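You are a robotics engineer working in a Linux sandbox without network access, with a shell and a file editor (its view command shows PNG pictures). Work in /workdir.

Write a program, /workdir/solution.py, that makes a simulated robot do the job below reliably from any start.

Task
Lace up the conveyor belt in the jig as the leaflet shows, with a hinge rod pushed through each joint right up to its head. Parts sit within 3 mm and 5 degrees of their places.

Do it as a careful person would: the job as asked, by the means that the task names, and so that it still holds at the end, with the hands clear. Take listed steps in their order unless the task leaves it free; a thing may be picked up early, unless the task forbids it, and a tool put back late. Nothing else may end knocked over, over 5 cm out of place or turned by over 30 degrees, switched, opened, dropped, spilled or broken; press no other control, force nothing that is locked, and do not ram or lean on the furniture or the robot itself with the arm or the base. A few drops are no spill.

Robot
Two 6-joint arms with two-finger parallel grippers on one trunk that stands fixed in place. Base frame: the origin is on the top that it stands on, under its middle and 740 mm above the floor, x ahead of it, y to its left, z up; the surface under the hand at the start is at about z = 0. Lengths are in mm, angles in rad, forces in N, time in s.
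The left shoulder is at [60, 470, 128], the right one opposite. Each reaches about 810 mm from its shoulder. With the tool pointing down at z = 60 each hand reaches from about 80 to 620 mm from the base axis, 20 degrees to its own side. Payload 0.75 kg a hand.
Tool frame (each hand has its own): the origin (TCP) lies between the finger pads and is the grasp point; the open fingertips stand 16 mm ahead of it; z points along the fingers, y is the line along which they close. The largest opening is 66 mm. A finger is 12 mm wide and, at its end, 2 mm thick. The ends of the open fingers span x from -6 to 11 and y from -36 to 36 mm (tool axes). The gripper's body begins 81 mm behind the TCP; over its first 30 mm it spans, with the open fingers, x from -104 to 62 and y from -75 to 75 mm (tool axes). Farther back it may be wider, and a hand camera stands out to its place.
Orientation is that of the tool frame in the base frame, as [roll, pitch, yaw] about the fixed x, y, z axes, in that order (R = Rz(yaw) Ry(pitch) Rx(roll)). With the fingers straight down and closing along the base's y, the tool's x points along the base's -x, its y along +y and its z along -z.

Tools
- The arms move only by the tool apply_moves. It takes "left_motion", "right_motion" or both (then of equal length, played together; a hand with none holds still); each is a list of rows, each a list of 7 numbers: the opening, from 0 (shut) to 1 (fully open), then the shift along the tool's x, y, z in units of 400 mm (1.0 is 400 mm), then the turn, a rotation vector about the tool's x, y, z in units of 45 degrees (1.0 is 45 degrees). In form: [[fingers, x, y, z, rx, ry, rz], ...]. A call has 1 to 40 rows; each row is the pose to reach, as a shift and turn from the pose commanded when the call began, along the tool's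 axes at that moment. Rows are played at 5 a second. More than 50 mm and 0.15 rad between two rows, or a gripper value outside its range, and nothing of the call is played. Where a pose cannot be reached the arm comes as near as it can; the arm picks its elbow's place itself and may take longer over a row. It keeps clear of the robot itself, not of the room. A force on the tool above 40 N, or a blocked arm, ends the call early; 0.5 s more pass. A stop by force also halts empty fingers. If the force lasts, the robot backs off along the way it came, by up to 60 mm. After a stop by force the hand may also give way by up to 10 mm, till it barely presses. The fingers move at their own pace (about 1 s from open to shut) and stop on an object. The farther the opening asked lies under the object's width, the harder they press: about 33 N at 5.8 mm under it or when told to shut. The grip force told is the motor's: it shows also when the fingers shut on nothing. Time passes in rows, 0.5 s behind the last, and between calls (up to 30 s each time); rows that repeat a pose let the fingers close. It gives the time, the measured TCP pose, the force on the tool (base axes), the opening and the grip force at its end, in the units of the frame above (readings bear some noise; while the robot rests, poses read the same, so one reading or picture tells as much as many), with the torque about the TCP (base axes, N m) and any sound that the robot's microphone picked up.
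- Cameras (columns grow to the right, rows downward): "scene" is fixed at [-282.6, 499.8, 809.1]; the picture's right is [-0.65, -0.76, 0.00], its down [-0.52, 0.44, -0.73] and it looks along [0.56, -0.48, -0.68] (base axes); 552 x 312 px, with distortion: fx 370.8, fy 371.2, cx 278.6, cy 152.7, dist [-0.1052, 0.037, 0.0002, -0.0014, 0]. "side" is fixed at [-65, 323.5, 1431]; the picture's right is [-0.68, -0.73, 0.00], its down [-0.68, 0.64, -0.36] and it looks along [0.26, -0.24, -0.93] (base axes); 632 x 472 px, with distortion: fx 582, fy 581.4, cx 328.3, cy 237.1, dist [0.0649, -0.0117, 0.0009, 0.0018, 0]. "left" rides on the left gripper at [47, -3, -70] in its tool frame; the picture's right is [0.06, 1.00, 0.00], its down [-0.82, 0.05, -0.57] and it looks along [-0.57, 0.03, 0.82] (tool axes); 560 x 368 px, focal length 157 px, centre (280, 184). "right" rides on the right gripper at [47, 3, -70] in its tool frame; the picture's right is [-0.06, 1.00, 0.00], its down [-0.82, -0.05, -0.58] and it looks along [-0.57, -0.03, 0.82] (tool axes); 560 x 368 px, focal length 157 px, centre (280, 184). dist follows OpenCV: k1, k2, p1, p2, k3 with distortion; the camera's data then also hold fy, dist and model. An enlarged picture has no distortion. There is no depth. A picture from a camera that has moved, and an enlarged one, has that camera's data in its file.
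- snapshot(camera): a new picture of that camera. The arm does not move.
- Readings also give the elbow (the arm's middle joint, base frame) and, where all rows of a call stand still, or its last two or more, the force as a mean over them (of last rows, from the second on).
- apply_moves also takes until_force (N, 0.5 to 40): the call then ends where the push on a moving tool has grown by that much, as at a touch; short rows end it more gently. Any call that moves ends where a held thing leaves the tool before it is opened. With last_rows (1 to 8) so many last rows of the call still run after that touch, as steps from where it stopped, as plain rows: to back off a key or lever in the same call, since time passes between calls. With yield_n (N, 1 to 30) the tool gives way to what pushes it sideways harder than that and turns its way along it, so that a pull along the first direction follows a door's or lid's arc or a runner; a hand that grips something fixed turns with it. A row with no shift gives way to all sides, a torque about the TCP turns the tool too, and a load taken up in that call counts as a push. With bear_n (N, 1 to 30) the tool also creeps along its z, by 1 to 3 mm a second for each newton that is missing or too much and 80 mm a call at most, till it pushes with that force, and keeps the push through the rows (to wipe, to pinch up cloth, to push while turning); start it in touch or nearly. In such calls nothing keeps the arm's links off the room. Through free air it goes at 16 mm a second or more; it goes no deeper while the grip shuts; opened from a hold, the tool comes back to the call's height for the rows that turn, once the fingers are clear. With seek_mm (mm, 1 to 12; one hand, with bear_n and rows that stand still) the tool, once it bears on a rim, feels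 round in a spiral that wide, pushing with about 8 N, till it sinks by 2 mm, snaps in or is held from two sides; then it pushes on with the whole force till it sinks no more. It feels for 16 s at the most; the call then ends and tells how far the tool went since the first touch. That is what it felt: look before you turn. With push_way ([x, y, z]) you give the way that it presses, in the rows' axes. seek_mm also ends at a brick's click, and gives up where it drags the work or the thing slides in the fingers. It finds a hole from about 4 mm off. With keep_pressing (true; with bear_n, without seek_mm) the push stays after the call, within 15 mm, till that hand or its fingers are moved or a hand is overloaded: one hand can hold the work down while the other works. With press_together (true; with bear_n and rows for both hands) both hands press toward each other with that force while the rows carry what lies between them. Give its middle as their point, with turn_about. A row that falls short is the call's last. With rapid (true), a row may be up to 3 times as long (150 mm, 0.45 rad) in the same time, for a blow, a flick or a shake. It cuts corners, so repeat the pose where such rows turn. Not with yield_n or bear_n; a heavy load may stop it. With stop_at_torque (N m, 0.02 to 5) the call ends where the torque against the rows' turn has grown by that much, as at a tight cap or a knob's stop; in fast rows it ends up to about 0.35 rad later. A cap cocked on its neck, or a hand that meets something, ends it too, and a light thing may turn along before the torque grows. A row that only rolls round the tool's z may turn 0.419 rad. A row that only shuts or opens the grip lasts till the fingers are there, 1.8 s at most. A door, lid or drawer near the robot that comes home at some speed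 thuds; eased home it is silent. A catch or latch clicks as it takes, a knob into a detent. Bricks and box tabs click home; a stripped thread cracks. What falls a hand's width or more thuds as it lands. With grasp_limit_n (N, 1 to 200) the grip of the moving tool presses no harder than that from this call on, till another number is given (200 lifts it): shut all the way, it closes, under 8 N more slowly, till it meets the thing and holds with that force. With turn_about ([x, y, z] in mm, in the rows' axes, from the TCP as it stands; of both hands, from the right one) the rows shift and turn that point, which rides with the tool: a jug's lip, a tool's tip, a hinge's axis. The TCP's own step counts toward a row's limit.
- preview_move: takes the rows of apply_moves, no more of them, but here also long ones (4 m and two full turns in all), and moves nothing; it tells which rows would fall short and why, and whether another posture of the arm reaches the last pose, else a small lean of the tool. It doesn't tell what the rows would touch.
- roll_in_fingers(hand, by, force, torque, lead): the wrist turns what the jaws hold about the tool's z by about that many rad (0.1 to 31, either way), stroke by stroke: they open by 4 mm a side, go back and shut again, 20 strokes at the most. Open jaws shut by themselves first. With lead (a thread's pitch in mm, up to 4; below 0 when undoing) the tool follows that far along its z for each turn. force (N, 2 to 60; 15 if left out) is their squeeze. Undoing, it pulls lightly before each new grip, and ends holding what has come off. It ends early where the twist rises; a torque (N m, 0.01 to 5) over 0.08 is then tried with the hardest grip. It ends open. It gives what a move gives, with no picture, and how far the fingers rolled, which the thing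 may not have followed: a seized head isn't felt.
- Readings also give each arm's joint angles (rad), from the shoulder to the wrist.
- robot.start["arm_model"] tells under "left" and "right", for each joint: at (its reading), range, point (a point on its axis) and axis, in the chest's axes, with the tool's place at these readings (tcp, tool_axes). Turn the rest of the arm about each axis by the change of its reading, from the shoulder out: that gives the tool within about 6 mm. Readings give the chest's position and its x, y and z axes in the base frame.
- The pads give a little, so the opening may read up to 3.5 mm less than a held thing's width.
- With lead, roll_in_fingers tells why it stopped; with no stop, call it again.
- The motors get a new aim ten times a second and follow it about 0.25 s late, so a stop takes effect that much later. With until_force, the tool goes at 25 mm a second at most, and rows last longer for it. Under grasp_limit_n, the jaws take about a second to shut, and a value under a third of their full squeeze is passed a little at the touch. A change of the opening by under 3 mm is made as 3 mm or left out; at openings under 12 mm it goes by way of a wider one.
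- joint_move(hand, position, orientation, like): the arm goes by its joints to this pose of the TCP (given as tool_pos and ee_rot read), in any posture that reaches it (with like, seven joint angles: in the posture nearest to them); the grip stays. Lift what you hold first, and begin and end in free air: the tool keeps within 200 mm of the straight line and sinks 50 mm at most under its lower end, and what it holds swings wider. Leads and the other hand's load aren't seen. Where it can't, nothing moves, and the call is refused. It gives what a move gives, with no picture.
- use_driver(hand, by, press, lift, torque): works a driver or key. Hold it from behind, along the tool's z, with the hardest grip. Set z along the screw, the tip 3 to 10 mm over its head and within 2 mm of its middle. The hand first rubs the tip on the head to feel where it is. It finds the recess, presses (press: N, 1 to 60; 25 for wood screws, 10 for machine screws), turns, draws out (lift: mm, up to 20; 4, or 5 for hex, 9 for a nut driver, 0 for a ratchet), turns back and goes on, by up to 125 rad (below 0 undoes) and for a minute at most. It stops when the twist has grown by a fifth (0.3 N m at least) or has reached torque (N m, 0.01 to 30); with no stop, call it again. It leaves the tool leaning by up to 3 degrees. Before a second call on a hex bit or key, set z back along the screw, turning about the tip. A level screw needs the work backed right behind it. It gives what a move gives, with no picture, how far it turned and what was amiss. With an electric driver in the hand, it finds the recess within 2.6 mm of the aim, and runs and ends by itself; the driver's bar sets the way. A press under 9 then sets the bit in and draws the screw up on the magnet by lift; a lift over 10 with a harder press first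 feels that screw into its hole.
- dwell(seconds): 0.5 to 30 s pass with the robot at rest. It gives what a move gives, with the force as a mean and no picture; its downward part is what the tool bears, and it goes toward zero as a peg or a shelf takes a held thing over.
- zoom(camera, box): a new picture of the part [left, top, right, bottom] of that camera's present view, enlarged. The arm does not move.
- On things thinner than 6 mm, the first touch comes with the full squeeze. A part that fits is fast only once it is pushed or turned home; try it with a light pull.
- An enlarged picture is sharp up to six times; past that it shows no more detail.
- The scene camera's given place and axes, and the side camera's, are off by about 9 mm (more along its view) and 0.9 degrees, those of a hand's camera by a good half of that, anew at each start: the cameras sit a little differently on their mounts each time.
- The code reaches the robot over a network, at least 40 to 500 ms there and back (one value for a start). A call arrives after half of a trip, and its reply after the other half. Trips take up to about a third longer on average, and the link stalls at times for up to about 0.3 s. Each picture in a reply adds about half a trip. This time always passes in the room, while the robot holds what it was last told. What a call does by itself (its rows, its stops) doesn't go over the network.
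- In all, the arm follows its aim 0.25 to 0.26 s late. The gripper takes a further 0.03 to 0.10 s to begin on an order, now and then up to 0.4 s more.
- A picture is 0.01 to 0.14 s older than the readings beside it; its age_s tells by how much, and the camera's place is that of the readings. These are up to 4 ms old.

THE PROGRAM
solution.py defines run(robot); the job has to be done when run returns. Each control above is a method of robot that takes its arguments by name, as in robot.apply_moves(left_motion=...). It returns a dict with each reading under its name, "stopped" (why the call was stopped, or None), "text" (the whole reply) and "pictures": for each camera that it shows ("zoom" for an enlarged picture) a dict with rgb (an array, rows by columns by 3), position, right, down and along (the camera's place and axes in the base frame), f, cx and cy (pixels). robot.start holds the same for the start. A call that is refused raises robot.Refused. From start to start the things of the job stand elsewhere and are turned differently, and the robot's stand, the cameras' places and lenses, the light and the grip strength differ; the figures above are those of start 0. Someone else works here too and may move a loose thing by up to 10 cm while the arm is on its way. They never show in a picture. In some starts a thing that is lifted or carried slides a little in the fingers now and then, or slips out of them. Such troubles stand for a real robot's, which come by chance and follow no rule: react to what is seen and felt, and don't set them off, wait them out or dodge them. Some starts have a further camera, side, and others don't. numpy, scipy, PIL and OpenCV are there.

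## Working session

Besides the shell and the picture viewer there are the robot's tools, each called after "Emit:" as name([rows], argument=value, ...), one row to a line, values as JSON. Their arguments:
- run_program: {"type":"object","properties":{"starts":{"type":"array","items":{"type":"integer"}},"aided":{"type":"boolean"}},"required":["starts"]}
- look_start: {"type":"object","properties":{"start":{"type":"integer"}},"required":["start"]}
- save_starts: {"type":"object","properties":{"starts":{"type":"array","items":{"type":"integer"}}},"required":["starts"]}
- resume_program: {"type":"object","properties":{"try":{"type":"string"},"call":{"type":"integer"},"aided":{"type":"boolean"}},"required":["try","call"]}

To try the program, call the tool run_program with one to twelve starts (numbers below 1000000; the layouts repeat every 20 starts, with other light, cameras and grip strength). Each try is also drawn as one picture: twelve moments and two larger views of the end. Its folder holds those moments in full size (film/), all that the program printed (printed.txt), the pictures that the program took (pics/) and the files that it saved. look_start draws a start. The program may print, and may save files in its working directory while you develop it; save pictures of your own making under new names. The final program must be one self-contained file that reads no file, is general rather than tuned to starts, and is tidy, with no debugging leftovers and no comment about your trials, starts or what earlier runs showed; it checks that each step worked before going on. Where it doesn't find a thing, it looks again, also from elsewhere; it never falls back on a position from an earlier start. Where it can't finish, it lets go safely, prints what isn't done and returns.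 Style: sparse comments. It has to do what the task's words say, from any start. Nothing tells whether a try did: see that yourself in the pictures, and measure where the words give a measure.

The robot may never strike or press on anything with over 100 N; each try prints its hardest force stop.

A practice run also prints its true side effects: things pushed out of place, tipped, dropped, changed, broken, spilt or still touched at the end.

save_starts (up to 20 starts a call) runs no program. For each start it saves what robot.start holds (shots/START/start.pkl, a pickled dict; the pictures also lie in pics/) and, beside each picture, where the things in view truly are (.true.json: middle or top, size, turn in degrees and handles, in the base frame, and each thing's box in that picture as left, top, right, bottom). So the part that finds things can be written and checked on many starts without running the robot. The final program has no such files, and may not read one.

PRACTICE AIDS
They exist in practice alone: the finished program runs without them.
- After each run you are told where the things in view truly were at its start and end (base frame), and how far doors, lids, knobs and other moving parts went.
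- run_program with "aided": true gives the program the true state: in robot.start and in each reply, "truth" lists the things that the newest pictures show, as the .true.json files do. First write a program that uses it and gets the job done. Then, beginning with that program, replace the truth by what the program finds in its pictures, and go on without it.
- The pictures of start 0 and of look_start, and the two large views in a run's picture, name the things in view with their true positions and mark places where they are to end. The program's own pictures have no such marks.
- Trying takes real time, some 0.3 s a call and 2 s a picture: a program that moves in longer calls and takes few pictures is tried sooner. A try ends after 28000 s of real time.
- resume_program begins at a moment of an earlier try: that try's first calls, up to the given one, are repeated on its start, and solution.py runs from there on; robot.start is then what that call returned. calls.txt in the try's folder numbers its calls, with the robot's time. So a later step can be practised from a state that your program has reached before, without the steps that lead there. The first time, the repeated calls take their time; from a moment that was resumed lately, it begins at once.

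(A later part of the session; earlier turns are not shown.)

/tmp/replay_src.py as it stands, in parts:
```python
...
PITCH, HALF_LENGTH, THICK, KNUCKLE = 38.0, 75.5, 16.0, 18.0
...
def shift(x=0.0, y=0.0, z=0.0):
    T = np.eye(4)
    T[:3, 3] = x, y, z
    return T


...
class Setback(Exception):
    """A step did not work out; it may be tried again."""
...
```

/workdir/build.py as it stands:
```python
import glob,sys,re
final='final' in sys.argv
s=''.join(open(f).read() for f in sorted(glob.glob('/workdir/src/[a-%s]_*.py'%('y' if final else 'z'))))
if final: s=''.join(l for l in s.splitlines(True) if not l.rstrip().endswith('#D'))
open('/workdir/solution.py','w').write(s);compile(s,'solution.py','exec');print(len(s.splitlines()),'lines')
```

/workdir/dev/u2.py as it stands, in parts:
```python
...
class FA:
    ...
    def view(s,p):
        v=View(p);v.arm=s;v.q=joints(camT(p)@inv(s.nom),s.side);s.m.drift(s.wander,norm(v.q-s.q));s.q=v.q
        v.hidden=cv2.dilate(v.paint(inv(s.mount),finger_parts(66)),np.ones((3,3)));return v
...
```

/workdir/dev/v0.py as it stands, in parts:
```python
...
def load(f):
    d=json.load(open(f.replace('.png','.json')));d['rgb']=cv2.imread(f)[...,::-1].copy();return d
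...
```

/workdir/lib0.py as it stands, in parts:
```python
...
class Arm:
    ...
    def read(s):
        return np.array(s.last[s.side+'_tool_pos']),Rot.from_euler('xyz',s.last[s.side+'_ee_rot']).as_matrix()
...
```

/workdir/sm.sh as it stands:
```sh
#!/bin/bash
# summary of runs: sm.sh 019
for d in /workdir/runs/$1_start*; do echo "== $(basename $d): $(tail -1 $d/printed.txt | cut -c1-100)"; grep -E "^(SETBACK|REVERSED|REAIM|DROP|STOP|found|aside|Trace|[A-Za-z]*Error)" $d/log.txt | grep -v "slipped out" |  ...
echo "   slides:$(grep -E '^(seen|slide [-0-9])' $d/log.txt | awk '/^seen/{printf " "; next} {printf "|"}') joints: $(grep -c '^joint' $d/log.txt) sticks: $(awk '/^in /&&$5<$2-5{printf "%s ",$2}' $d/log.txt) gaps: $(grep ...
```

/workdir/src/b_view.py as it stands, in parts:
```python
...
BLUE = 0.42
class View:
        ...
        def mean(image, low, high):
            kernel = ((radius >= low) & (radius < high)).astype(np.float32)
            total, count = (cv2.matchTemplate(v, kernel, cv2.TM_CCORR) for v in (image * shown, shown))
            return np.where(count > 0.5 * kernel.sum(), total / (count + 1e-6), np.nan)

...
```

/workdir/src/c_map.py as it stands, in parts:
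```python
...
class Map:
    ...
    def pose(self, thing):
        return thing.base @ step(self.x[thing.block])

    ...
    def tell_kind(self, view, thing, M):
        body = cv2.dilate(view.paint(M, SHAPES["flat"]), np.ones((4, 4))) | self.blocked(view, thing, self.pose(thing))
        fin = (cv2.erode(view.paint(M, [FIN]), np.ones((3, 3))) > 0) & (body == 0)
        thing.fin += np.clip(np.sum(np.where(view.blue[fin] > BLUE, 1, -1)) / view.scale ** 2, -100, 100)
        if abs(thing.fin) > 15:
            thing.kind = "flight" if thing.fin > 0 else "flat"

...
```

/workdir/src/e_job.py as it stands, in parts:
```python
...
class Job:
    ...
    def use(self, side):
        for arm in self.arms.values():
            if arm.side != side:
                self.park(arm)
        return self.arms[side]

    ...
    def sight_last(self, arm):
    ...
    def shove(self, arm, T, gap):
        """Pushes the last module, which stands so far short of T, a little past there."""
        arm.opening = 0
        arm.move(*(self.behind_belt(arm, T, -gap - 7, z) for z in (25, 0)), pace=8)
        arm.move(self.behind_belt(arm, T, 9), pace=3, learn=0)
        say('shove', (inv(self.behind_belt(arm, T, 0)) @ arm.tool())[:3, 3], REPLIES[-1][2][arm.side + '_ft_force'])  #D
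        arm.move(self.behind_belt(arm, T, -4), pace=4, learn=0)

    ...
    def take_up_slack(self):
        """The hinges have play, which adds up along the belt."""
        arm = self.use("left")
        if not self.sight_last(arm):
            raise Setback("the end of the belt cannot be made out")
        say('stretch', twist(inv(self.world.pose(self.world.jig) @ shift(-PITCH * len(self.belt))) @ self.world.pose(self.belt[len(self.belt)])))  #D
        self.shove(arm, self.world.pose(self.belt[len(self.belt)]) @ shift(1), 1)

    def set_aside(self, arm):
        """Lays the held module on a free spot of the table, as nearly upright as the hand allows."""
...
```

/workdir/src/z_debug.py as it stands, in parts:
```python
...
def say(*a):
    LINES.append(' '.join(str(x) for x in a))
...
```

```bash
cd /workdir && sed -n 301,600p src/e_job.py
```

```text
    def close_up(self, arm):
        """Checks the joints that have no rod yet, and pushes them shut from behind if they gape."""
        last = len(self.belt)
        joints_left = [k for k in sorted(self.belt) if not self.member(k - 1).pinned]
        for _ in range(5):
            seen = self.sight_last(arm)
            gapes = {k: self.gape(k) if seen or k < last else np.inf for k in joints_left}
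            gap = max(gapes.values())
            if gap < 1.8:
                return
            if gap == np.inf:
                for k in range(max(gapes, key=gapes.get), last + 1):
                    self.belt.pop(k).slot = None
                    self.done.discard(("module", k))
                raise Setback("a module does not lie in its place")
            self.shove(arm, self.slot(last), gap)
            for k in joints_left:
                self.expect_in_place(k)
        raise Setback("the joints do not close")

    def take_up_slack(self):
        """The hinges have play, which adds up along the belt."""
        arm = self.use("left")
        if not self.sight_last(arm):
            raise Setback("the end of the belt cannot be made out")
        say('stretch', twist(inv(self.world.pose(self.world.jig) @ shift(-PITCH * len(self.belt))) @ self.world.pose(self.belt[len(self.belt)])))  #D
        self.shove(arm, self.world.pose(self.belt[len(self.belt)]) @ shift(1), 1)

    def set_aside(self, arm):
        """Lays the held module on a free spot of the table, as nearly upright as the hand allows."""
        world, module, terrain, options = self.world, arm.held, self.world.terrain(), []
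        roll = next((r for r in np.arange(0, 2.1, 0.1) if apply(resting(module.kind, r) @ inv(arm.hold), PALM)[:, 2].min() > 12), 0)
        rest, origin = resting(module.kind, roll), arm.origin[:2, 3]
        for spot in [origin] + [np.array(p) for p in product(range(130, 480, 40), range(0, 450, 40))]:
            if world.gap(np.r_[spot, 8][None], terrain) > 30:
                for yaw in heading_of(arm.origin) + np.radians(np.arange(0, 360, 30)):
                    T = flat(*spot, 0, yaw) @ rest @ inv(arm.hold)
                    if arm.slack(T) > 0:
                        margins = (arm.slack(T), world.gap(apply(T, hand_points(36)), terrain),
                                   world.gap(apply(flat(*spot, 0, yaw), SLAB), terrain) - 8 - 20 * roll)
                        awkward = 0.03 * (norm(spot - origin) + 1.5 * norm(spot - [300, 230])) + 4 * abs(np.sin(yaw))
                        options.append((strain(*margins) + awkward, T))
        if not options:
            raise Setback("there is no free spot for the module")
        goal = min(options, key=lambda o: o[0])[1]
        say('aside', np.degrees(roll), desc(goal @ arm.hold).round())  #D
        self.lay_down(arm, goal)
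        if roll > 0.15:
            world.things.remove(module)
            self.look_for(arm, "blue", world.middle(module))

    def lay_down(self, arm, goal):
        thing = arm.held
        self.travel(arm, shift(z=40) @ goal)
        self.look(arm, hold=False)
        arm.move(shift(z=10) @ goal, pace=8)
        arm.move(shift(z=0.5) @ goal, pace=4, learn=0)
        self.world.put(thing, goal @ arm.hold, spread((5, 5, 0.3), (0.003, 0.003, 0.05)))
        self.world.things.append(thing)
        arm.release(34)
        back = arm.tool() @ shift(z=-15)
        arm.move(back, shift(z=35) @ back, pace=8)

    def add_module(self, k):
        kind = "flight" if k in FLIGHT_SLOTS else "flat"
        arm = next((arm for arm in self.arms.values() if arm.held and arm.held.kind != "rod"), None)
        if k not in self.belt:
            arm = self.use((arm or self.pick_module(k, kind)).side)
            self.look(arm)
            grip = inv(arm.hold)
            askew = grip[0, 0] < 0.75 or abs(grip[1, 1]) < 0.993 or self.strain_in_jig(arm, k, grip) > HOPELESS / 2
            if askew or arm.held.kind != kind or any(map(self.world.on_jig, self.loose("flat", "flight"))):
                self.set_aside(arm)
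                raise Setback("the module had to be laid aside first")
            self.place_module(arm, k)
        self.close_up(arm or self.use("left"))

    # ------------------------------------------------------------ rods

    def in_bore(self, k, T):
        x, y, z = apply(inv(self.bore(k)) @ T, [ROD_LENGTH, 0, 0])
        return x > 0 and np.hypot(y, z) < 6

    def tip(self, arm, k):
        """Where the held rod's tip is, in the frame of bore k."""
        return apply(inv(self.bore(k)) @ arm.tool() @ arm.hold, [ROD_LENGTH, 0, 0])

    def tip_at(self, arm, k, x, y=0.0, z=0.0):
        return self.bore(k) @ shift(x - ROD_LENGTH, y, z) @ inv(arm.hold)

    def pick_rod(self, arm, k):
        world, options = self.world, []
        if not self.search("right", lambda: self.loose("rod")):
            raise Setback("no rod was found")
        started = [rod for rod in self.loose("rod") if self.in_bore(k, world.pose(rod))]
        for rod, roll in product(started or self.loose("rod"), np.arange(-4, 5) * 0.18):
            T = world.pose(rod) @ turn(0, roll) @ ROD_GRIP
            margins = arm.slack(T) - 3, world.gap(apply(T, hand_points(30)), world.terrain(rod))
            detour = abs(apply(inv(self.bore(k)), world.middle(rod))[1])
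            cost = strain(*margins) + (20 + 200 * (T[2, 3] < 27)) * abs(roll)
            if cost < HOPELESS:
                options.append((cost + 0.02 * detour + 12 * rod.approaches - 60 * world.on_jig(rod), rod, roll))
        if not options:
            world.things = [thing for thing in world.things if thing not in self.loose("rod")]
            raise Setback("no rod can be taken safely")
        _, rod, roll = min(options, key=lambda o: o[0])
        rod.approaches += 1
        say('rod', desc(world.pose(rod)).round(), roll, f'cost {_:.0f}')  #D
        arm.opening = 30
        self.reach_for(arm, rod, turn(0, roll) @ ROD_GRIP)
        arm.grasp(rod, world.pose(rod) @ turn(0, roll), 2, 7)
        if not started:
            arm.move(shift(z=20) @ arm.tool(), pace=8)

    def start_rod(self, arm, k):
        """Steers the held rod's tip into the bore, watching both through the slit between the fingers."""
        at, module = partial(self.tip_at, arm, k), self.member(k - 1)

        def sight():
            return self.look(arm, around=apply(arm.hold, [55, 0, 0]), scale=2.5)

        self.travel(arm, at(160, 0, 66))
        self.look(arm, hold=False)
        if self.gape(k) > 3:
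            self.done.discard(("module", len(self.belt)))
            raise Setback("the joint is not closed")
        arm.move(at(-10, 0, 66), at(-10, 0, 22), pace=20)
        sight()
        say('tip', self.tip(arm, k))  #D
        for _ in range(4):
            arm.move(at(-42, 0, 12), at(-30, 0, 5), pace=6)
            if not self.world.sight_bore(sight(), module):
                raise Setback("the bore cannot be made out")
            say('bore', self.tip(arm, k))  #D
            for x, z in ((-22, 2), (-15, 0.5), (-9, 0)):
                arm.move(at(x, 0, z), pace=3)
            self.world.sight_bore(sight(), module)
            say('aimed', self.tip(arm, k))  #D
            if norm(self.tip(arm, k)[1:]) < 3:
                arm.move(at(-3), pace=3)
                arm.move(at(8), pace=3, learn=0)
                say('first', self.tip(arm, k), REPLIES[-1][2]['right_ft_force'])  #D
            if self.tip(arm, k)[0] > 4.5:
                arm.move(at(22), pace=5, learn=0)
                view = arm.picture(apply(arm.hold, [55, 0, 0]), 2.5)
                shown(self, view)  #D
                if view.threaded(inv(self.world.camera(view)) @ self.bore(k)):
                    return
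                arm.move(at(-10), pace=5, learn=0)
            say('REAIM')  #D
        arm.move(at(-25, 0, 5), pace=6, learn=0)
        raise Setback("the rod's tip did not find the bore")

    def feed_rod(self, arm, k):
        """Feeds the held rod in as far as the fingers can go, wiggling it where it sticks."""
        def depth():
            return self.tip(arm, k)[0]

        at, rod = partial(self.tip_at, arm, k), arm.held
        try:
            for x in (x for x in (24, 43, 62, 81, 100, 117) if x > depth() + 6):
                for y, z in ((0, 0), (1, 1.5), (-1.5, 0.5), (2.5, 0.5), (0, -1.5), (0, 2.5)):
                    arm.move(at(x, y, z + 0.017 * x), pace=5, learn=0)
                    say('in', x, y, z, f'{depth():.1f}', REPLIES[-1][2]['right_ft_force'], (inv(at(x)) @ arm.tool())[:3, 3], apply(inv(self.bore(k)) @ arm.tool() @ arm.hold, [15, 0, 0])[1:])  #D
                    if depth() > x - 5:
                        break
                    arm.move(at(depth() - 6), pace=4, learn=0)
                else:
                    raise Setback("the rod did not go in")
        except Setback:
            if not arm.dropped():
                arm.move(at(-25), pace=6, learn=0)
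            else:
                self.world.put(rod, self.bore(k) @ shift(depth() - ROD_LENGTH), spread((6, 1, 3), (0.001, 0.025, 0.01)))
                self.world.things.append(rod)
                rod.fallen = False
                arm.release(26)
            raise
        arm.release(26)
        self.member(k - 1).pinned = True
        arm.move(shift(z=25) @ arm.tool(), pace=8, learn=0.3)

    def seat_rod(self, arm, k):
        """Pushes the rod home with shut fingers until its head is seen to touch the belt."""
        def behind(gap, z=0.0):
            return self.bore(k) @ fingers_at(-HEAD - 5 - gap, aside, z - 2, 0, 0.17)

        for press, allowed in ((5, 0.8), (8, 1.0), (5, 1.0), (11, 1.3), (5, 1.3), (None, 1.6)):
            for member in self.belt.values():
                self.world.loosen(member, spread((0.7, 0.7, 0.05), (0, 0, 0.005)))
            arm.opening = 0
            self.travel(arm, self.bore(k) @ fingers_at(25, 0, 62, 0, 0.05))
            view = self.look(arm, around=(inv(arm.tool()) @ self.bore(k))[:3, 3], scale=2.2)
            gap, aside = view.head(inv(self.world.camera(view)) @ self.bore(k)) or (np.inf, 0)
            shown(self, view); say('gap', gap)  #D
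            if gap < allowed:
                return
            if press is None:
                raise Setback("the rod is not seen to be in up to its head")
            gap = gap if gap < 12 else 42
            arm.move(behind(gap + 22, 62), behind(gap + 22, 3), pace=12)
            for back in (gap + 13, gap + 5, 3, -press):
                arm.move(behind(back), pace=4, learn=0.7 * (back > gap + 3))
                say('push', round(back), (inv(behind(back)) @ arm.tool())[:3, 3], REPLIES[-1][2]['right_ft_force'])  #D
            arm.move(behind(10), behind(10, 35), pace=7, learn=0)

    def add_rod(self, k):
        arm = self.use("right")
        if not self.member(k - 1).pinned:
            if not arm.held:
                self.pick_rod(arm, k)
            if not self.in_bore(k, arm.tool() @ arm.hold):
                self.start_rod(arm, k)
            self.feed_rod(arm, k)
        self.seat_rod(arm, k)

    # ------------------------------------------------------------ the whole

    def advance(self, count):
        """Does the leaflet's first steps, as far as they are not done or have come undone."""
        for what, k in LEAFLET[:count]:
            if (what, k) not in self.done:
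                (self.add_module if what == "module" else self.add_rod)(k)
                self.done.add((what, k))
                self.tried.clear()

    def finish(self):
        """Later steps may have jogged the belt, so it is pushed together and each head is checked again."""
        self.advance(len(LEAFLET))
        self.take_up_slack()
        for k in sorted(self.belt):
            self.done.remove(("rod", k))
            self.add_rod(k)
            self.done.add(("rod", k))

    def recover(self, patience=2):
        """Gets the hands clear after a setback. A part is laid down once its grip has failed too often."""
        for arm in self.arms.values():
            thing, dropped = arm.held, arm.dropped()
            if dropped:
                place, arm.held, self.tried = apply(arm.tool() @ arm.hold, thing.middle), None, self.tried[:-1]
            if arm.tool()[2, 3] < 110:
                arm.move(shift(z=40) @ arm.tool(), pace=10)
            arm.synchronise()
            arm.failures += 1
            if dropped:
                self.look_for(arm, thing.colour, place)
            elif thing and arm.failures > patience and thing.kind == "rod":
                self.lay_down(self.use(arm.side), arm.origin @ inv(arm.hold))
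            elif thing and arm.failures > patience:
                self.set_aside(self.use(arm.side))
            if thing and not arm.held and self.belt and not self.member(len(self.belt) - 1).pinned:
                self.done.discard(("module", len(self.belt)))

    def attempt(self, action, *args):
        for tries in range(14):
            try:
                if tries:
                    self.recover()
                action(*args)
                return True
            except (Setback, self.robot.Refused) as trouble:
                print(f"Setback: {trouble}")
                say('SETBACK', action.__name__, args, trouble)  #D
        return False

    def leave(self):
        self.recover(patience=0)
        for arm in self.arms.values():
            arm.opening = OPEN
            self.park(arm)


def run(robot):
    job = Job(robot)
    if job.attempt(job.survey) and all(job.attempt(job.advance, count + 1) for count in range(len(LEAFLET))):
        job.attempt(job.finish)
    job.attempt(job.leave)
    missing = [f"{what} {k}" for what, k in LEAFLET if (what, k) not in job.done]
    print("Not done: " + ", ".join(missing) if missing else "The belt is laced.")
```

```bash
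cd /workdir && cat dev/fins.py dev/replay.py dev/lib.py; ls runs | tail -20; ls runs/025_start61 | head -20; cat runs/025_start61/printed.txt
```

```text
import sys,pickle,glob,os,numpy as np,re
src=open(f'/workdir/runs/{sys.argv[1]}/solution.py').read()
src=src.replace("        if abs(thing.fin) > 15:\n","        DATA.append((len(SHOTS), id(thing) % 9973, self.pose(thing)[:2, 3].round(), int(fin.sum()), int(np.sum(view.blue[fin] > BLUE)), round(float(thing.fin)), round(norm(M[:3,3]))))\n        if abs(thing.fin) > 15:\n")
src=src.replace("    def add_module(self, k):\n","    def add_module(self, k):\n        if k > int(sys.argv[2]): raise End()\n")
rep=open('/workdir/dev/replay.py').read()
DATA=[]
exec(compile(src,'x','exec'))
exec(rep[rep.index('SAVE='):rep.index("print('\\n'")].replace('len(sys.argv)>2','False'))
for i in dict.fromkeys(d[1] for d in DATA):
    print([d[2] for d in DATA if d[1]==i][0],' '.join(f'[{d[0]}]{d[4]}/{d[3]}' for d in DATA if d[1]==i))
"""dev/replay.py RUN : feeds the recorded replies to the present code until the calls differ in kind"""
import sys,pickle,glob,os,numpy as np
src=''.join(open(f).read() for f in sorted(glob.glob('/workdir/src/[a-z]_*.py')))
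open('/tmp/replay_src.py','w').write(src)
exec(compile(src,'/tmp/replay_src.py','exec'))
SAVE=len(sys.argv)>2
R,_=pickle.load(open(f'/workdir/runs/{sys.argv[1]}/rec.pkl','rb'))
class End(BaseException): pass
class Fake:
    start=R[0][2]; i=0
    class Refused(Exception): pass
    def __getattr__(s,name):
        def call(**kw):
            j=s.i+1
            if name in('snapshot','zoom'):
                while j<len(R) and R[j][0] not in('snapshot','zoom'): j+=1
            elif j<len(R) and R[j][0] in('snapshot','zoom'): return R[max(k for k in range(j) if 'left_tool_pos' in R[k][2])][2]
            if j>=len(R) or (name in('snapshot','zoom') and R[j][0]!=name): raise End()
            s.i=j; return R[j][2]
        return call
os.makedirs('/tmp/rp',exist_ok=True); os.chdir('/tmp/rp')
try: _run(Tap(Fake()))
except (End,KeyError): pass
print('\n'.join(LINES))
import glob
src=''.join(open(f).read() for f in sorted(glob.glob('/workdir/src/[a-z]_*.py')))
exec(compile(src,'src','exec'))
023_start56
023_start58
024_start60
024_start61
024_start62
024_start63
024_start64
024_start65
024_start66
024_start67
024_start68
024_start69
025_start61
025_start64
025_start68
025_start70
025_start71
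025_start72
025_start73
025_start74
calls.txt
film
film.png
log.txt
pics
printed.txt
rec.pkl
solution.py
v003.jpg
v004.jpg
v005.jpg
v006.jpg
v007.jpg
v008.jpg
v009.jpg
v010.jpg
v011.jpg
v012.jpg
v013.jpg
v014.jpg
Setback: the module is of the other kind
The belt is laced.
```

```bash
cd /workdir && cp -r src src_bak4 && python - <<'E'
p='src/c_map.py'; s=open(p).read()
old="""        thing.fin += np.clip(np.sum(np.where(view.blue[fin] > BLUE, 1, -1)) / view.scale ** 2, -100, 100)
"""
new="""        votes = np.where(view.blue[fin] > BLUE, 1, -1 * (view.light[fin] > 60)).sum() / view.scale ** 2
        thing.fin = np.clip(thing.fin + votes, -60, 60)
"""
assert old in s
open(p,'w').write(s.replace(old,new))
E
export OPENBLAS_NUM_THREADS=1; python - <<'E'
import pickle,numpy as np,glob
# brightness of table in hand pictures across starts
for d in sorted(glob.glob('/workdir/runs/02[45]_start*')):
    R,_=pickle.load(open(d+'/rec.pkl','rb'))
    v=[]
    for n,kw,r in R[:60]:
        if n=='snapshot':
            for p in r['pictures'].values():
                im=p['rgb'].mean(2)
                v.append((np.median(im[60:200,200:360]),np.median(im[352:,200:360])))
    v=np.array(v); print(d[-11:],v[:,0].round().astype(int)[:10],v[:,1].round().astype(int)[:6])
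E
```

```text
024_start60 [169 166 144 138 143 132 159 165 149 140] [163 242 124 224 161 205]
024_start61 [166 146 150 132 165 116  92  85  91  87] [210 216  30  28  32  27]
024_start62 [197 164 188 171 202 174 130 101  82  82] [231 222 203 216 147 210]
024_start63 [148 126 140 149 146 148 140 132 121  96] [120 168  82 172 179 136]
024_start64 [155 131 166 150 148  88  60  42  47  62] [193 205 177 194  89 134]
024_start65 [150 178 166 152 148 107 101  88 100  88] [199 205 155 240 117 168]
024_start66 [169 155 141 142 133 102  71  64  70  87] [ 33  32 140 190 115 181]
024_start67 [173 185 177 165 216 144 118  91 109  89] [195 206 174 225 134 234]
024_start68 [169 131 153 168 137 156 134  97  75  55] [181 185 136 175 192 126]
024_start69 [173 158 162 152 140 143 132 134 106  92] [146 188 111 172 197 102]
025_start61 [166 147 150 132 166 116  93  85 100  88] [207 213  30  28  32  27]
025_start64 [155 125 166 150 148  88  60  43  49  58] [193 195 177 189  96 134]
025_start68 [169 138 147 168 138 157 160 150 146  98] [181 200 132 174 152 125]
025_start70 [131 145 149 148 134 155 147 155 132 126] [154 174 124 208 178 165]
025_start71 [168 147 159 141 147 132 113 109 122  91] [219 211 170 206 139 191]
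025_start72 [130 159 163 138 154 108 104  90  97  71] [180 193 178 196 121 200]
025_start73 [173 152 152 141 158 146 101  83  55  59] [238 232 164 186 121 172]
025_start74 [167 192 160 159 160 157 114  85  66  88] [175 215 163 218 125 156]
```

```bash
cd /workdir && sed -i 's/-1 \* (view.light\[fin\] > 60)/-1 * (view.light[fin] > 40)/' src/c_map.py && grep -n "view.light\[fin\]" src/c_map.py; for d in runs/025_start*; do echo $d; grep -E "^(stretch|shove)" $d/log.txt | tail -2; done; cat runs/025_start70/calls.txt | head -5; ls runs/025_start70/film
```

```text
199:        votes = np.where(view.blue[fin] > BLUE, 1, -1 * (view.light[fin] > 40)).sum() / view.scale ** 2
runs/025_start61
stretch [ 0.8  0.9  0.1  0.  -0.  -0. ]
shove [ 1.4 -0.8  0.1] [-5.8, 6.2, -0.8]
runs/025_start64
stretch [ 0.3  0.   0.2  0.   0.  -0. ]
shove [1.2 2.3 2.9] [-4.0, 8.1, -0.1]
runs/025_start68
stretch [ 1.8  0.5 -0.5 -0.  -0.  -0. ]
shove [ 2.8  1.2 -0.2] [-4.5, 11.8, 1.2]
runs/025_start70
stretch [ 1.3  0.7 -0.5  0.  -0.   0. ]
shove [-0.8 -0.3  4.8] [-1.1, -7.9, -1.6]
runs/025_start71
stretch [ 1.3  1.1 -0.5  0.  -0.  -0. ]
shove [0.4 0.1 1.4] [-4.6, 7.9, 1.2]
runs/025_start72
stretch [ 0.3  0.1 -0.1  0.  -0.  -0. ]
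shove [ 2.4  1.2 -0.7] [-4.5, 10.8, 0.4]
runs/025_start73
stretch [ 0.6 -0.   0.5  0.  -0.  -0. ]
shove [-1.5  3.8  1.4] [-6.0, 8.0, 0.0]
runs/025_start74
stretch [ 1.5  0.7  0.4  0.   0.  -0. ]
shove [-0.1  0.9  1.1] [-4.3, 11.7, 0.7]
1 0.9 s joint_move
2 1.1 s zoom
3 2.4 s joint_move
4 2.6 s zoom
5 7.5 s apply_moves
00_0s.png
01_25s.png
02_70s.png
03_96s.png
04_121s.png
05_173s.png
06_216s.png
07_305s.png
08_386s.png
09_479s.png
10_660s.png
11_728s.png
```

```bash
cd /workdir && ls shots/0 shots/0/pics; python -c "
import json;d=json.load(open('shots/0/pics/000_scene.true.json'));print(json.dumps(d)[:2500])"
```

```text
shots/0:
pics
start.pkl

shots/0/pics:
000_left.json
000_left.png
000_left.true.json
000_right.json
000_right.png
000_right.true.json
000_scene.json
000_scene.png
000_scene.true.json
000_side.json
000_side.png
000_side.true.json
{"time_s": 0.0, "things": [{"name": "flight module", "centre": [263.0, 316.0, 26.0], "size": [151.0, 54.0, 52.0], "yaw": 25.0, "tilt": 0, "foot_top_z": [0.0, 52.0], "box": [171, 223, 227, 263]}, {"name": "hinge rod", "centre": [349.0, -331.0, 25.0], "size": [10.0, 10.0, 155.0], "yaw": -29.0, "tilt": 90, "foot_top_z": [19.0, 31.0], "box": [327, 117, 371, 124]}, {"name": "flat belt module", "centre": [153.0, 104.0, 8.0], "size": [151.0, 54.0, 16.0], "yaw": 46.0, "tilt": 0, "foot_top_z": [0.0, 16.0], "box": [261, 216, 320, 238]}, {"name": "hinge rod", "centre": [381.0, -349.0, 25.0], "size": [10.0, 10.0, 155.0], "yaw": 151.0, "tilt": 90, "foot_top_z": [19.0, 31.0], "box": [325, 111, 368, 118]}, {"name": "flat belt module", "centre": [325.0, 160.0, 8.0], "size": [151.0, 54.0, 16.0], "yaw": -77.0, "tilt": 0, "foot_top_z": [0.0, 16.0], "box": [209, 179, 260, 219]}, {"name": "hinge rod", "centre": [412.0, -366.0, 25.0], "size": [10.0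, 10.0, 155.0], "yaw": 151.0, "tilt": 90, "foot_top_z": [19.0, 31.0], "box": [322, 105, 364, 112]}, {"name": "flight module", "centre": [500.0, 170.0, 26.0], "size": [151.0, 54.0, 52.0], "yaw": -92.0, "tilt": 0, "foot_top_z": [0.0, 52.0], "box": [174, 147, 226, 181]}, {"name": "hinge rod", "centre": [442.0, -383.0, 25.0], "size": [10.0, 10.0, 155.0], "yaw": 151.0, "tilt": 90, "foot_top_z": [19.0, 31.0], "box": [319, 100, 361, 106]}, {"name": "flat belt module", "centre": [421.0, 208.0, 8.0], "size": [151.0, 54.0, 16.0], "yaw": -93.0, "tilt": 0, "foot_top_z": [0.0, 16.0], "box": [175, 172, 230, 202]}, {"name": "hinge rod", "centre": [473.0, -400.0, 25.0], "size": [10.0, 10.0, 155.0], "yaw": 151.0, "tilt": 90, "foot_top_z": [19.0, 31.0], "box": [317, 95, 357, 101]}, {"name": "rod rack", "centre": [411.0, -366.0, 13.0], "size": [100.0, 180.0, 26.0], "yaw": -119.0, "tilt": 0, "foot_top_z": [0.0, 26.0], "box": [323, 95, 364, 131]}, {"name": "family tray lid", "centre": [355.0, 745.0, 14.0], "size": [277.0, 193.0, 28.0], "yaw": 0.0, "tilt": 0, "foot_top_z": [0.0, 28.0], "box": [-5, 251, 64, 316]}, {"name": "probe chart", "centre": [634.0, -905.0, 133.0], "size": [420.0, 193.0, 265.0], "yaw": -90.0, "tilt": 0, "foot_top_z": [0.0, 265.0], "box": [340, -12, 428, 73]}]}
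```

```bash
cd /workdir && python - <<'E'
p='src/e_job.py'; s=open(p).read()
old=s[s.index("    def take_up_slack(self):"):s.index("    def set_aside(self, arm):")]
new='''    def take_up_slack(self):
        """The hinges have play, which adds up along the belt; a belt that has crept out is pushed together."""
        arm, count = self.use("left"), len(self.belt)
        if not self.sight_last(arm):
            raise Setback("the end of the belt cannot be made out")
        T = self.world.pose(self.belt[count])
        stretch = -(inv(self.world.pose(self.world.jig)) @ T)[0, 3] - PITCH * count
        say('stretch', f'{-stretch:.1f}')  #D
        if stretch > 0.5:
            self.shove(arm, T @ shift(1), 1)

'''
open(p,'w').write(s.replace(old,new))
E
python build.py
```

```text
1601 lines
```

Emit:
run_program(starts=[75,76,77,78,79,80,81,82,83,84])

```text
start 75: the program ran to its end; ended at 731 s after 381 calls; force stops 0; side effects: none; picture: runs/026_start75/film.png
truly, at the start (base frame, mm): flight module middle [276.0, 372.0, 26.0], turned 175.0 degrees; hinge rod middle [288.0, -291.0, 25.0], turned -35.0 degrees; flat belt module middle [118.0, 113.0, 8.0], turned -5.0 degrees; hinge rod middle [318.0, -312.0, 25.0], turned 145.0 degrees; flat belt module middle [267.0, 138.0, 8.0], turned -84.0 degrees; hinge rod middle [347.0, -332.0, 25.0], turned 145.0 degrees; flight module middle [408.0, 346.0, 26.0], turned 94.0 degrees; hinge rod middle [375.0, -352.0, 25.0], turned 145.0 degrees; flat belt module middle [351.0, 152.0, 8.0], turned -92.0 degrees; hinge rod middle [404.0, -373.0, 25.0], turned 145.0 degrees; rod rack middle [346.0, -332.0, 13.0], turned -125.0 degrees; family tray lid middle [305.0, 745.0, 14.0],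 turned 0.0 degrees
truly, at the end (base frame, mm): flight module middle [367.0, -44.0, 54.0], turned -90.0 degrees; hinge rod middle [311.0, -47.0, 35.0], turned 0.0 degrees; flat belt module middle [329.0, -44.0, 36.0], turned 90.0 degrees; hinge rod middle [272.0, -47.0, 35.0], turned 180.0 degrees; flat belt module middle [292.0, -44.0, 36.0], turned -90.0 degrees; hinge rod middle [234.0, -47.0, 35.0], turned 180.0 degrees; flight module middle [253.0, -44.0, 54.0], turned 89.0 degrees; hinge rod middle [386.0, -48.0, 36.0], turned -180.0 degrees; flat belt module middle [215.0, -44.0, 36.0], turned -90.0 degrees; hinge rod middle [348.0, -47.0, 35.0], turned 180.0 degrees; rod rack middle [343.0, -331.0, 13.0], turned -126.0 degrees; family tray lid middle [305.0, 745.0, 14.0], turned 0.0 degrees
Setback: the part is no longer where it was
The belt is laced.

start 76: the program ran to its end; ended at 667 s after 373 calls; force stops 0; side effects: none; picture: runs/026_start76/film.png
truly, at the start (base frame, mm): flight module middle [295.0, 365.0, 26.0], turned 80.0 degrees; hinge rod middle [208.0, -402.0, 25.0], turned 28.0 degrees; flat belt module middle [115.0, 175.0, 8.0], turned 36.0 degrees; hinge rod middle [240.0, -384.0, 25.0], turned -152.0 degrees; flat belt module middle [269.0, 173.0, 8.0], turned -88.0 degrees; hinge rod middle [271.0, -368.0, 25.0], turned -152.0 degrees; flight module middle [493.0, 259.0, 26.0], turned 134.0 degrees; hinge rod middle [302.0, -351.0, 25.0], turned -152.0 degrees; flat belt module middle [363.0, 118.0, 8.0], turned -94.0 degrees; hinge rod middle [333.0, -335.0, 25.0], turned -152.0 degrees; rod rack middle [271.0, -369.0, 13.0], turned -62.0 degrees; leaflet middle [582.0, -89.0, 133.0],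 turned -90.0 degrees
truly, at the end (base frame, mm): flight module middle [367.0, -44.0, 54.0], turned -90.0 degrees; hinge rod middle [235.0, -47.0, 35.0], turned -1.0 degrees; flat belt module middle [329.0, -44.0, 36.0], turned 89.0 degrees; hinge rod middle [273.0, -47.0, 35.0], turned 179.0 degrees; flat belt module middle [292.0, -44.0, 36.0], turned -91.0 degrees; hinge rod middle [310.0, -47.0, 35.0], turned 179.0 degrees; flight module middle [254.0, -44.0, 54.0], turned -91.0 degrees; hinge rod middle [348.0, -47.0, 35.0], turned 180.0 degrees; flat belt module middle [217.0, -44.0, 36.0], turned -91.0 degrees; hinge rod middle [386.0, -48.0, 36.0], turned 180.0 degrees; rod rack middle [265.0, -371.0, 13.0], turned -63.0 degrees; family tray lid middle [305.0, 745.0, 14.0], turned 0.0 degrees; leaflet middle [582.0, -89.0, 133.0], turned -90.0 degrees
The belt is laced.

start 77: the program ran to its end; ended at 656 s after 382 calls; force stops 0; side effects: none; picture: runs/026_start77/film.png
truly, at the start (base frame, mm): flight module middle [208.0, 374.0, 26.0], turned -161.0 degrees; hinge rod middle [308.0, -260.0, 25.0], turned 8.0 degrees; flat belt module middle [98.0, 131.0, 8.0], turned 159.0 degrees; hinge rod middle [344.0, -255.0, 25.0], turned -172.0 degrees; flat belt module middle [288.0, 228.0, 8.0], turned -62.0 degrees; hinge rod middle [379.0, -250.0, 25.0], turned -172.0 degrees; flight module middle [614.0, 245.0, 26.0], turned -2.0 degrees; hinge rod middle [413.0, -245.0, 25.0], turned -172.0 degrees; flat belt module middle [398.0, 160.0, 8.0], turned -89.0 degrees; hinge rod middle [448.0, -240.0, 25.0], turned -172.0 degrees; rod rack middle [378.0, -251.0, 13.0], turned -82.0 degrees
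truly, at the end (base frame, mm): flight module middle [417.0, 6.0, 54.0], turned 90.0 degrees; hinge rod middle [360.0, 2.0, 35.0], turned -1.0 degrees; flat belt module middle [341.0, 6.0, 36.0], turned -91.0 degrees; hinge rod middle [321.0, 3.0, 35.0], turned 179.0 degrees; flat belt module middle [379.0, 6.0, 36.0], turned 89.0 degrees; hinge rod middle [283.0, 3.0, 35.0], turned 179.0 degrees; flight module middle [302.0, 6.0, 54.0], turned 89.0 degrees; hinge rod middle [398.0, 2.0, 35.0], turned 179.0 degrees; flat belt module middle [264.0, 6.0, 36.0], turned -91.0 degrees; hinge rod middle [436.0, 2.0, 36.0], turned 180.0 degrees; rod rack middle [374.0, -251.0, 13.0], turned -82.0 degrees
Setback: the part slipped out of the hand
The belt is laced.

start 78: the program ran to its end; ended at 739 s after 367 calls; force stops 0; side effects: none; picture: runs/026_start78/film.png
truly, at the start (base frame, mm): flight module middle [243.0, 332.0, 26.0], turned 154.0 degrees; hinge rod middle [187.0, -353.0, 25.0], turned 14.0 degrees; flat belt module middle [139.0, 96.0, 8.0], turned -135.0 degrees; hinge rod middle [222.0, -344.0, 25.0], turned -166.0 degrees; flat belt module middle [276.0, 156.0, 8.0], turned -90.0 degrees; hinge rod middle [256.0, -335.0, 25.0], turned -166.0 degrees; flight module middle [455.0, 302.0, 26.0], turned 15.0 degrees; hinge rod middle [290.0, -327.0, 25.0], turned -166.0 degrees; flat belt module middle [367.0, 157.0, 8.0], turned 73.0 degrees; hinge rod middle [324.0, -319.0, 25.0], turned -166.0 degrees; rod rack middle [255.0, -336.0, 13.0], turned -76.0 degrees
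truly, at the end (base frame, mm): flight module middle [367.0, -44.0, 54.0], turned -91.0 degrees; hinge rod middle [235.0, -47.0, 35.0], turned -1.0 degrees; flat belt module middle [329.0, -44.0, 36.0], turned -91.0 degrees; hinge rod middle [273.0, -47.0, 35.0], turned 179.0 degrees; flat belt module middle [291.0, -44.0, 36.0], turned -91.0 degrees; hinge rod middle [310.0, -47.0, 35.0], turned 179.0 degrees; flight module middle [254.0, -44.0, 54.0], turned 89.0 degrees; hinge rod middle [348.0, -47.0, 35.0], turned 179.0 degrees; flat belt module middle [216.0, -44.0, 36.0], turned 89.0 degrees; hinge rod middle [386.0, -48.0, 36.0], turned 180.0 degrees; rod rack middle [252.0, -337.0, 13.0], turned -76.0 degrees; family tray lid middle [305.0, 745.0, 14.0], turned 0.0 degrees
The belt is laced.

start 79: the program ran to its end; ended at 743 s after 379 calls; force stops 0; side effects: none; picture: runs/026_start79/film.png
truly, at the start (base frame, mm): flight module middle [224.0, 328.0, 26.0], turned 163.0 degrees; hinge rod middle [288.0, -353.0, 25.0], turned 38.0 degrees; flat belt module middle [126.0, 110.0, 8.0], turned 36.0 degrees; hinge rod middle [317.0, -330.0, 25.0], turned -142.0 degrees; flat belt module middle [263.0, 174.0, 8.0], turned -89.0 degrees; hinge rod middle [344.0, -309.0, 25.0], turned -142.0 degrees; flight module middle [557.0, 218.0, 26.0], turned 7.0 degrees; hinge rod middle [372.0, -287.0, 25.0], turned -142.0 degrees; flat belt module middle [379.0, 143.0, 8.0], turned -107.0 degrees; hinge rod middle [400.0, -266.0, 25.0], turned -142.0 degrees; rod rack middle [344.0, -310.0, 13.0], turned -52.0 degrees; family tray lid middle [305.0, 745.0, 14.0], turned 0.0 degrees
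truly, at the end (base frame, mm): flight module middle [367.0, -44.0, 54.0], turned -90.0 degrees; hinge rod middle [273.0, -48.0, 35.0], turned 0.0 degrees; flat belt module middle [330.0, -44.0, 36.0], turned 90.0 degrees; hinge rod middle [311.0, -47.0, 35.0], turned -180.0 degrees; flat belt module middle [292.0, -45.0, 36.0], turned -90.0 degrees; hinge rod middle [349.0, -47.0, 35.0], turned -180.0 degrees; flight module middle [254.0, -44.0, 54.0], turned 90.0 degrees; hinge rod middle [386.0, -48.0, 36.0], turned -180.0 degrees; flat belt module middle [216.0, -44.0, 36.0], turned -90.0 degrees; hinge rod middle [235.0, -47.0, 35.0], turned -180.0 degrees; rod rack middle [339.0, -313.0, 13.0], turned -53.0 degrees; family tray lid middle [305.0, 745.0, 14.0], turned 0.0 degrees
Setback: the joint is not closed
The belt is laced.

start 80: the program ran to its end; ended at 616 s after 366 calls; force stops 0; side effects: none; picture: runs/026_start80/film.png
truly, at the start (base frame, mm): flight module middle [263.0, 316.0, 26.0], turned 25.0 degrees; hinge rod middle [349.0, -331.0, 25.0], turned -29.0 degrees; flat belt module middle [153.0, 104.0, 8.0], turned 46.0 degrees; hinge rod middle [381.0, -349.0, 25.0], turned 151.0 degrees; flat belt module middle [325.0, 160.0, 8.0], turned -77.0 degrees; hinge rod middle [412.0, -366.0, 25.0], turned 151.0 degrees; flight module middle [500.0, 170.0, 26.0], turned -92.0 degrees; hinge rod middle [442.0, -383.0, 25.0], turned 151.0 degrees; flat belt module middle [421.0, 208.0, 8.0], turned -93.0 degrees; hinge rod middle [473.0, -400.0, 25.0], turned 151.0 degrees; rod rack middle [411.0, -366.0, 13.0], turned -119.0 degrees; family tray lid middle [355.0, 745.0, 14.0], turned 0.0 degrees
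truly, at the end (base frame, mm): flight module middle [417.0, -44.0, 54.0], turned -90.0 degrees; hinge rod middle [360.0, -47.0, 35.0], turned 0.0 degrees; flat belt module middle [379.0, -44.0, 36.0], turned 90.0 degrees; hinge rod middle [322.0, -47.0, 35.0], turned 180.0 degrees; flat belt module middle [342.0, -44.0, 36.0], turned -91.0 degrees; hinge rod middle [284.0, -47.0, 35.0], turned 179.0 degrees; flight module middle [303.0, -44.0, 54.0], turned -91.0 degrees; hinge rod middle [436.0, -48.0, 36.0], turned -180.0 degrees; flat belt module middle [265.0, -44.0, 36.0], turned -91.0 degrees; hinge rod middle [398.0, -47.0, 35.0], turned 180.0 degrees; rod rack middle [408.0, -365.0, 13.0], turned -120.0 degrees; family tray lid middle [355.0, 745.0, 14.0], turned 0.0 degrees
The belt is laced.

start 81: the program ran to its end; ended at 555 s after 352 calls; force stops 0; side effects: none; picture: runs/026_start81/film.png
truly, at the start (base frame, mm): flight module middle [295.0, 432.0, 26.0], turned -147.0 degrees; hinge rod middle [256.0, -262.0, 25.0], turned -11.0 degrees; flat belt module middle [175.0, 269.0, 8.0], turned 101.0 degrees; hinge rod middle [292.0, -269.0, 25.0], turned 169.0 degrees; flat belt module middle [267.0, 202.0, 8.0], turned -97.0 degrees; hinge rod middle [326.0, -275.0, 25.0], turned 169.0 degrees; flight module middle [450.0, 296.0, 26.0], turned 87.0 degrees; hinge rod middle [361.0, -282.0, 25.0], turned 169.0 degrees; flat belt module middle [357.0, 231.0, 8.0], turned -90.0 degrees; hinge rod middle [395.0, -288.0, 25.0], turned 169.0 degrees; rod rack middle [326.0, -276.0, 13.0], turned -101.0 degrees; probe chart middle [584.0, -855.0, 133.0], turned -90.0 degrees; leaflet middle [568.0, -78.0, 133.0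], turned -92.0 degrees; family tray lid middle [305.0, 795.0, 14.0], turned 0.0 degrees
truly, at the end (base frame, mm): flight module middle [368.0, 6.0, 54.0], turned 90.0 degrees; hinge rod middle [273.0, 3.0, 35.0], turned 0.0 degrees; flat belt module middle [330.0, 6.0, 36.0], turned 90.0 degrees; hinge rod middle [235.0, 3.0, 35.0], turned 180.0 degrees; flat belt module middle [292.0, 6.0, 36.0], turned -90.0 degrees; hinge rod middle [311.0, 3.0, 35.0], turned -180.0 degrees; flight module middle [255.0, 6.0, 54.0], turned 90.0 degrees; hinge rod middle [349.0, 3.0, 35.0], turned 180.0 degrees; flat belt module middle [217.0, 6.0, 36.0], turned -90.0 degrees; hinge rod middle [386.0, 2.0, 36.0], turned -180.0 degrees; rod rack middle [325.0, -276.0, 13.0], turned -100.0 degrees
The belt is laced.

start 82: the program ran to its end; ended at 692 s after 361 calls; force stops 0; side effects: none; picture: runs/026_start82/film.png
truly, at the start (base frame, mm): flight module middle [332.0, 437.0, 26.0], turned 32.0 degrees; hinge rod middle [264.0, -263.0, 25.0], turned -11.0 degrees; flat belt module middle [108.0, 170.0, 8.0], turned 134.0 degrees; hinge rod middle [299.0, -270.0, 25.0], turned 169.0 degrees; flat belt module middle [273.0, 232.0, 8.0], turned -76.0 degrees; hinge rod middle [334.0, -277.0, 25.0], turned 169.0 degrees; flight module middle [500.0, 220.0, 26.0], turned -92.0 degrees; hinge rod middle [368.0, -284.0, 25.0], turned 169.0 degrees; flat belt module middle [393.0, 234.0, 8.0], turned -65.0 degrees; hinge rod middle [402.0, -290.0, 25.0], turned 169.0 degrees; rod rack middle [333.0, -277.0, 13.0], turned -101.0 degrees
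truly, at the end (base frame, mm): flight module middle [417.0, 6.0, 54.0], turned 90.0 degrees; hinge rod middle [284.0, 3.0, 35.0], turned -1.0 degrees; flat belt module middle [380.0, 6.0, 36.0], turned -90.0 degrees; hinge rod middle [323.0, 2.0, 35.0], turned 180.0 degrees; flat belt module middle [342.0, 6.0, 36.0], turned -90.0 degrees; hinge rod middle [361.0, 3.0, 35.0], turned -180.0 degrees; flight module middle [304.0, 6.0, 54.0], turned -91.0 degrees; hinge rod middle [399.0, 3.0, 35.0], turned -180.0 degrees; flat belt module middle [266.0, 6.0, 36.0], turned -91.0 degrees; hinge rod middle [436.0, 2.0, 36.0], turned -180.0 degrees; rod rack middle [330.0, -277.0, 13.0], turned -101.0 degrees
The belt is laced.

start 83: the program ran to its end; ended at 724 s after 386 calls; force stops 0; side effects: none; picture: runs/026_start83/film.png
truly, at the start (base frame, mm): flight module middle [350.0, 436.0, 26.0], turned -27.0 degrees; hinge rod middle [219.0, -227.0, 25.0], turned 11.0 degrees; flat belt module middle [176.0, -65.0, 8.0], turned 179.0 degrees; hinge rod middle [255.0, -219.0, 25.0], turned -169.0 degrees; flat belt module middle [319.0, 283.0, 8.0], turned -68.0 degrees; hinge rod middle [289.0, -213.0, 25.0], turned -169.0 degrees; flight module middle [508.0, 324.0, 26.0], turned -173.0 degrees; hinge rod middle [324.0, -206.0, 25.0], turned -169.0 degrees; flat belt module middle [41.0, 224.0, 8.0], turned -173.0 degrees; hinge rod middle [358.0, -199.0, 25.0], turned -169.0 degrees; rod rack middle [289.0, -213.0, 13.0], turned -79.0 degrees; probe chart middle [534.0, -805.0, 133.0], turned -90.0 degrees
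truly, at the end (base frame, mm): flight module middle [318.0, 56.0, 54.0], turned 90.0 degrees; hinge rod middle [224.0, 53.0, 35.0], turned 0.0 degrees; flat belt module middle [167.0, 56.0, 36.0], turned 90.0 degrees; hinge rod middle [186.0, 53.0, 35.0], turned 180.0 degrees; flat belt module middle [242.0, 56.0, 36.0], turned -90.0 degrees; hinge rod middle [299.0, 53.0, 35.0], turned 180.0 degrees; flight module middle [205.0, 56.0, 54.0], turned -90.0 degrees; hinge rod middle [336.0, 52.0, 36.0], turned -180.0 degrees; flat belt module middle [280.0, 56.0, 36.0], turned 90.0 degrees; hinge rod middle [261.0, 52.0, 35.0], turned 180.0 degrees; rod rack middle [285.0, -214.0, 13.0], turned -80.0 degrees
Setback: the part is no longer where it was
The belt is laced.

start 84: the program ran to its end; ended at 620 s after 372 calls; force stops 0; side effects: none; picture: runs/026_start84/film.png
truly, at the start (base frame, mm): flight module middle [294.0, 396.0, 26.0], turned 5.0 degrees; hinge rod middle [326.0, -268.0, 25.0], turned -9.0 degrees; flat belt module middle [91.0, 56.0, 8.0], turned -87.0 degrees; hinge rod middle [362.0, -273.0, 25.0], turned 171.0 degrees; flat belt module middle [424.0, -126.0, 8.0], turned -8.0 degrees; hinge rod middle [397.0, -278.0, 25.0], turned 171.0 degrees; flight module middle [556.0, 315.0, 26.0], turned 177.0 degrees; hinge rod middle [432.0, -283.0, 25.0], turned 171.0 degrees; flat belt module middle [285.0, 256.0, 8.0], turned 167.0 degrees; hinge rod middle [466.0, -288.0, 25.0], turned 171.0 degrees; rod rack middle [396.0, -279.0, 13.0], turned -99.0 degrees
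truly, at the end (base frame, mm): flight module middle [417.0, 5.0, 54.0], turned -90.0 degrees; hinge rod middle [360.0, 3.0, 35.0], turned 0.0 degrees; flat belt module middle [341.0, 6.0, 36.0], turned 90.0 degrees; hinge rod middle [322.0, 3.0, 35.0], turned -180.0 degrees; flat belt module middle [265.0, 6.0, 36.0], turned -90.0 degrees; hinge rod middle [284.0, 3.0, 35.0], turned 180.0 degrees; flight module middle [303.0, 6.0, 54.0], turned -90.0 degrees; hinge rod middle [436.0, 2.0, 36.0], turned 180.0 degrees; flat belt module middle [380.0, 6.0, 36.0], turned -90.0 degrees; hinge rod middle [399.0, 2.0, 35.0], turned 180.0 degrees; rod rack middle [389.0, -278.0, 13.0], turned -100.0 degrees
The belt is laced.
```

```bash
cd /workdir && ./sm.sh 026
```

```text
== 026_start75: The belt is laced.
      1 found flat[194. 177.  -0.  -1.  -1.   8.]
      1 SETBACK advance (5,) the part is no longer where it was
   slides: | | | | | joints: 13 sticks:  gaps: L -0.1 L 0.1 L 0.0 L 0.2 L 0.4 -0.1 0.2 0.5 1.2 0.1 0.3  stretch 1.1
== 026_start76: The belt is laced.
   slides: | | | | | joints: 14 sticks:  gaps: L -0.1 L 0.1 L -0.1 L 0.0 L 0.1 -0.1 -0.1 0.2 0.4 -0.1  stretch -0.9
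== 026_start77: The belt is laced.
      1 STOP 94 stopped in row 9 (left hand): the held thing left the tool; the commanded pose is now the me
      1 found flat[309. 143.  23. -14.  13.  46.]
   slides: | | | | | joints: 13 sticks:  gaps: L 0.0 L -0.1 L 0.1 L 0.3 L 0.2 -0.0 0.2 0.7 0.2 0.2  stretch 1.0
== 026_start78: The belt is laced.
   slides: | | | | | joints: 13 sticks:  gaps: L -0.2 L 0.1 L 0.1 L 0.1 L 0.1 -0.3 -0.1 -0.1 0.1 -0.1  stretch -0.5
== 026_start79: The belt is laced.
      1 SETBACK advance (9,) the joint is not closed
   slides: | | | | | joints: 18 sticks: 100  gaps: L -0.2 L 0.0 L 0.1 L 0.1 L 0.3 -0.3 0.2 0.0 0.2 -0.1  stretch 1.7
== 026_start80: The belt is laced.
   slides: | | | | | joints: 13 sticks:  gaps: L 0.0 L -0.4 L -0.1 L 0.1 L 0.0 -0.2 1.8 -0.2 -0.3 -0.2 0.0  stretch 0.3
== 026_start81: The belt is laced.
   slides: | | | | | joints: 13 sticks:  gaps: L 0.2 L 0.4 L 0.4 L 0.4 L 0.2 0.4 -0.0 0.5 0.4 0.3  stretch 1.1
== 026_start82: The belt is laced.
   slides: | | | | | joints: 13 sticks: 100  gaps: L -0.0 L 0.2 L 0.0 L 0.4 L 0.3 -0.1 -0.0 0.2 0.7 0.2  stretch 1.3
== 026_start83: The belt is laced.
      1 found rod[ 302. -279.   27.    0.   -2.  100.] rod[ 336. -271.   35.    0.   -1.  101.] rod[ 369. -2
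      1 SETBACK advance (2,) the part is no longer where it was
   slides: | | | | | joints: 13 sticks:  gaps: L -0.0 L -0.1 L -0.1 L -0.3 L -0.2 0.1 -0.1 0.8 -0.0 -0.1  stretch 1.1
== 026_start84: The belt is laced.
   slides: | | | | | joints: 13 sticks: 100  gaps: L -0.7 L -0.4 L 0.0 L -0.1 L -0.1 -0.2 -0.3 2.9 -0.1 -0.0 -0.3  stretch -0.2
```

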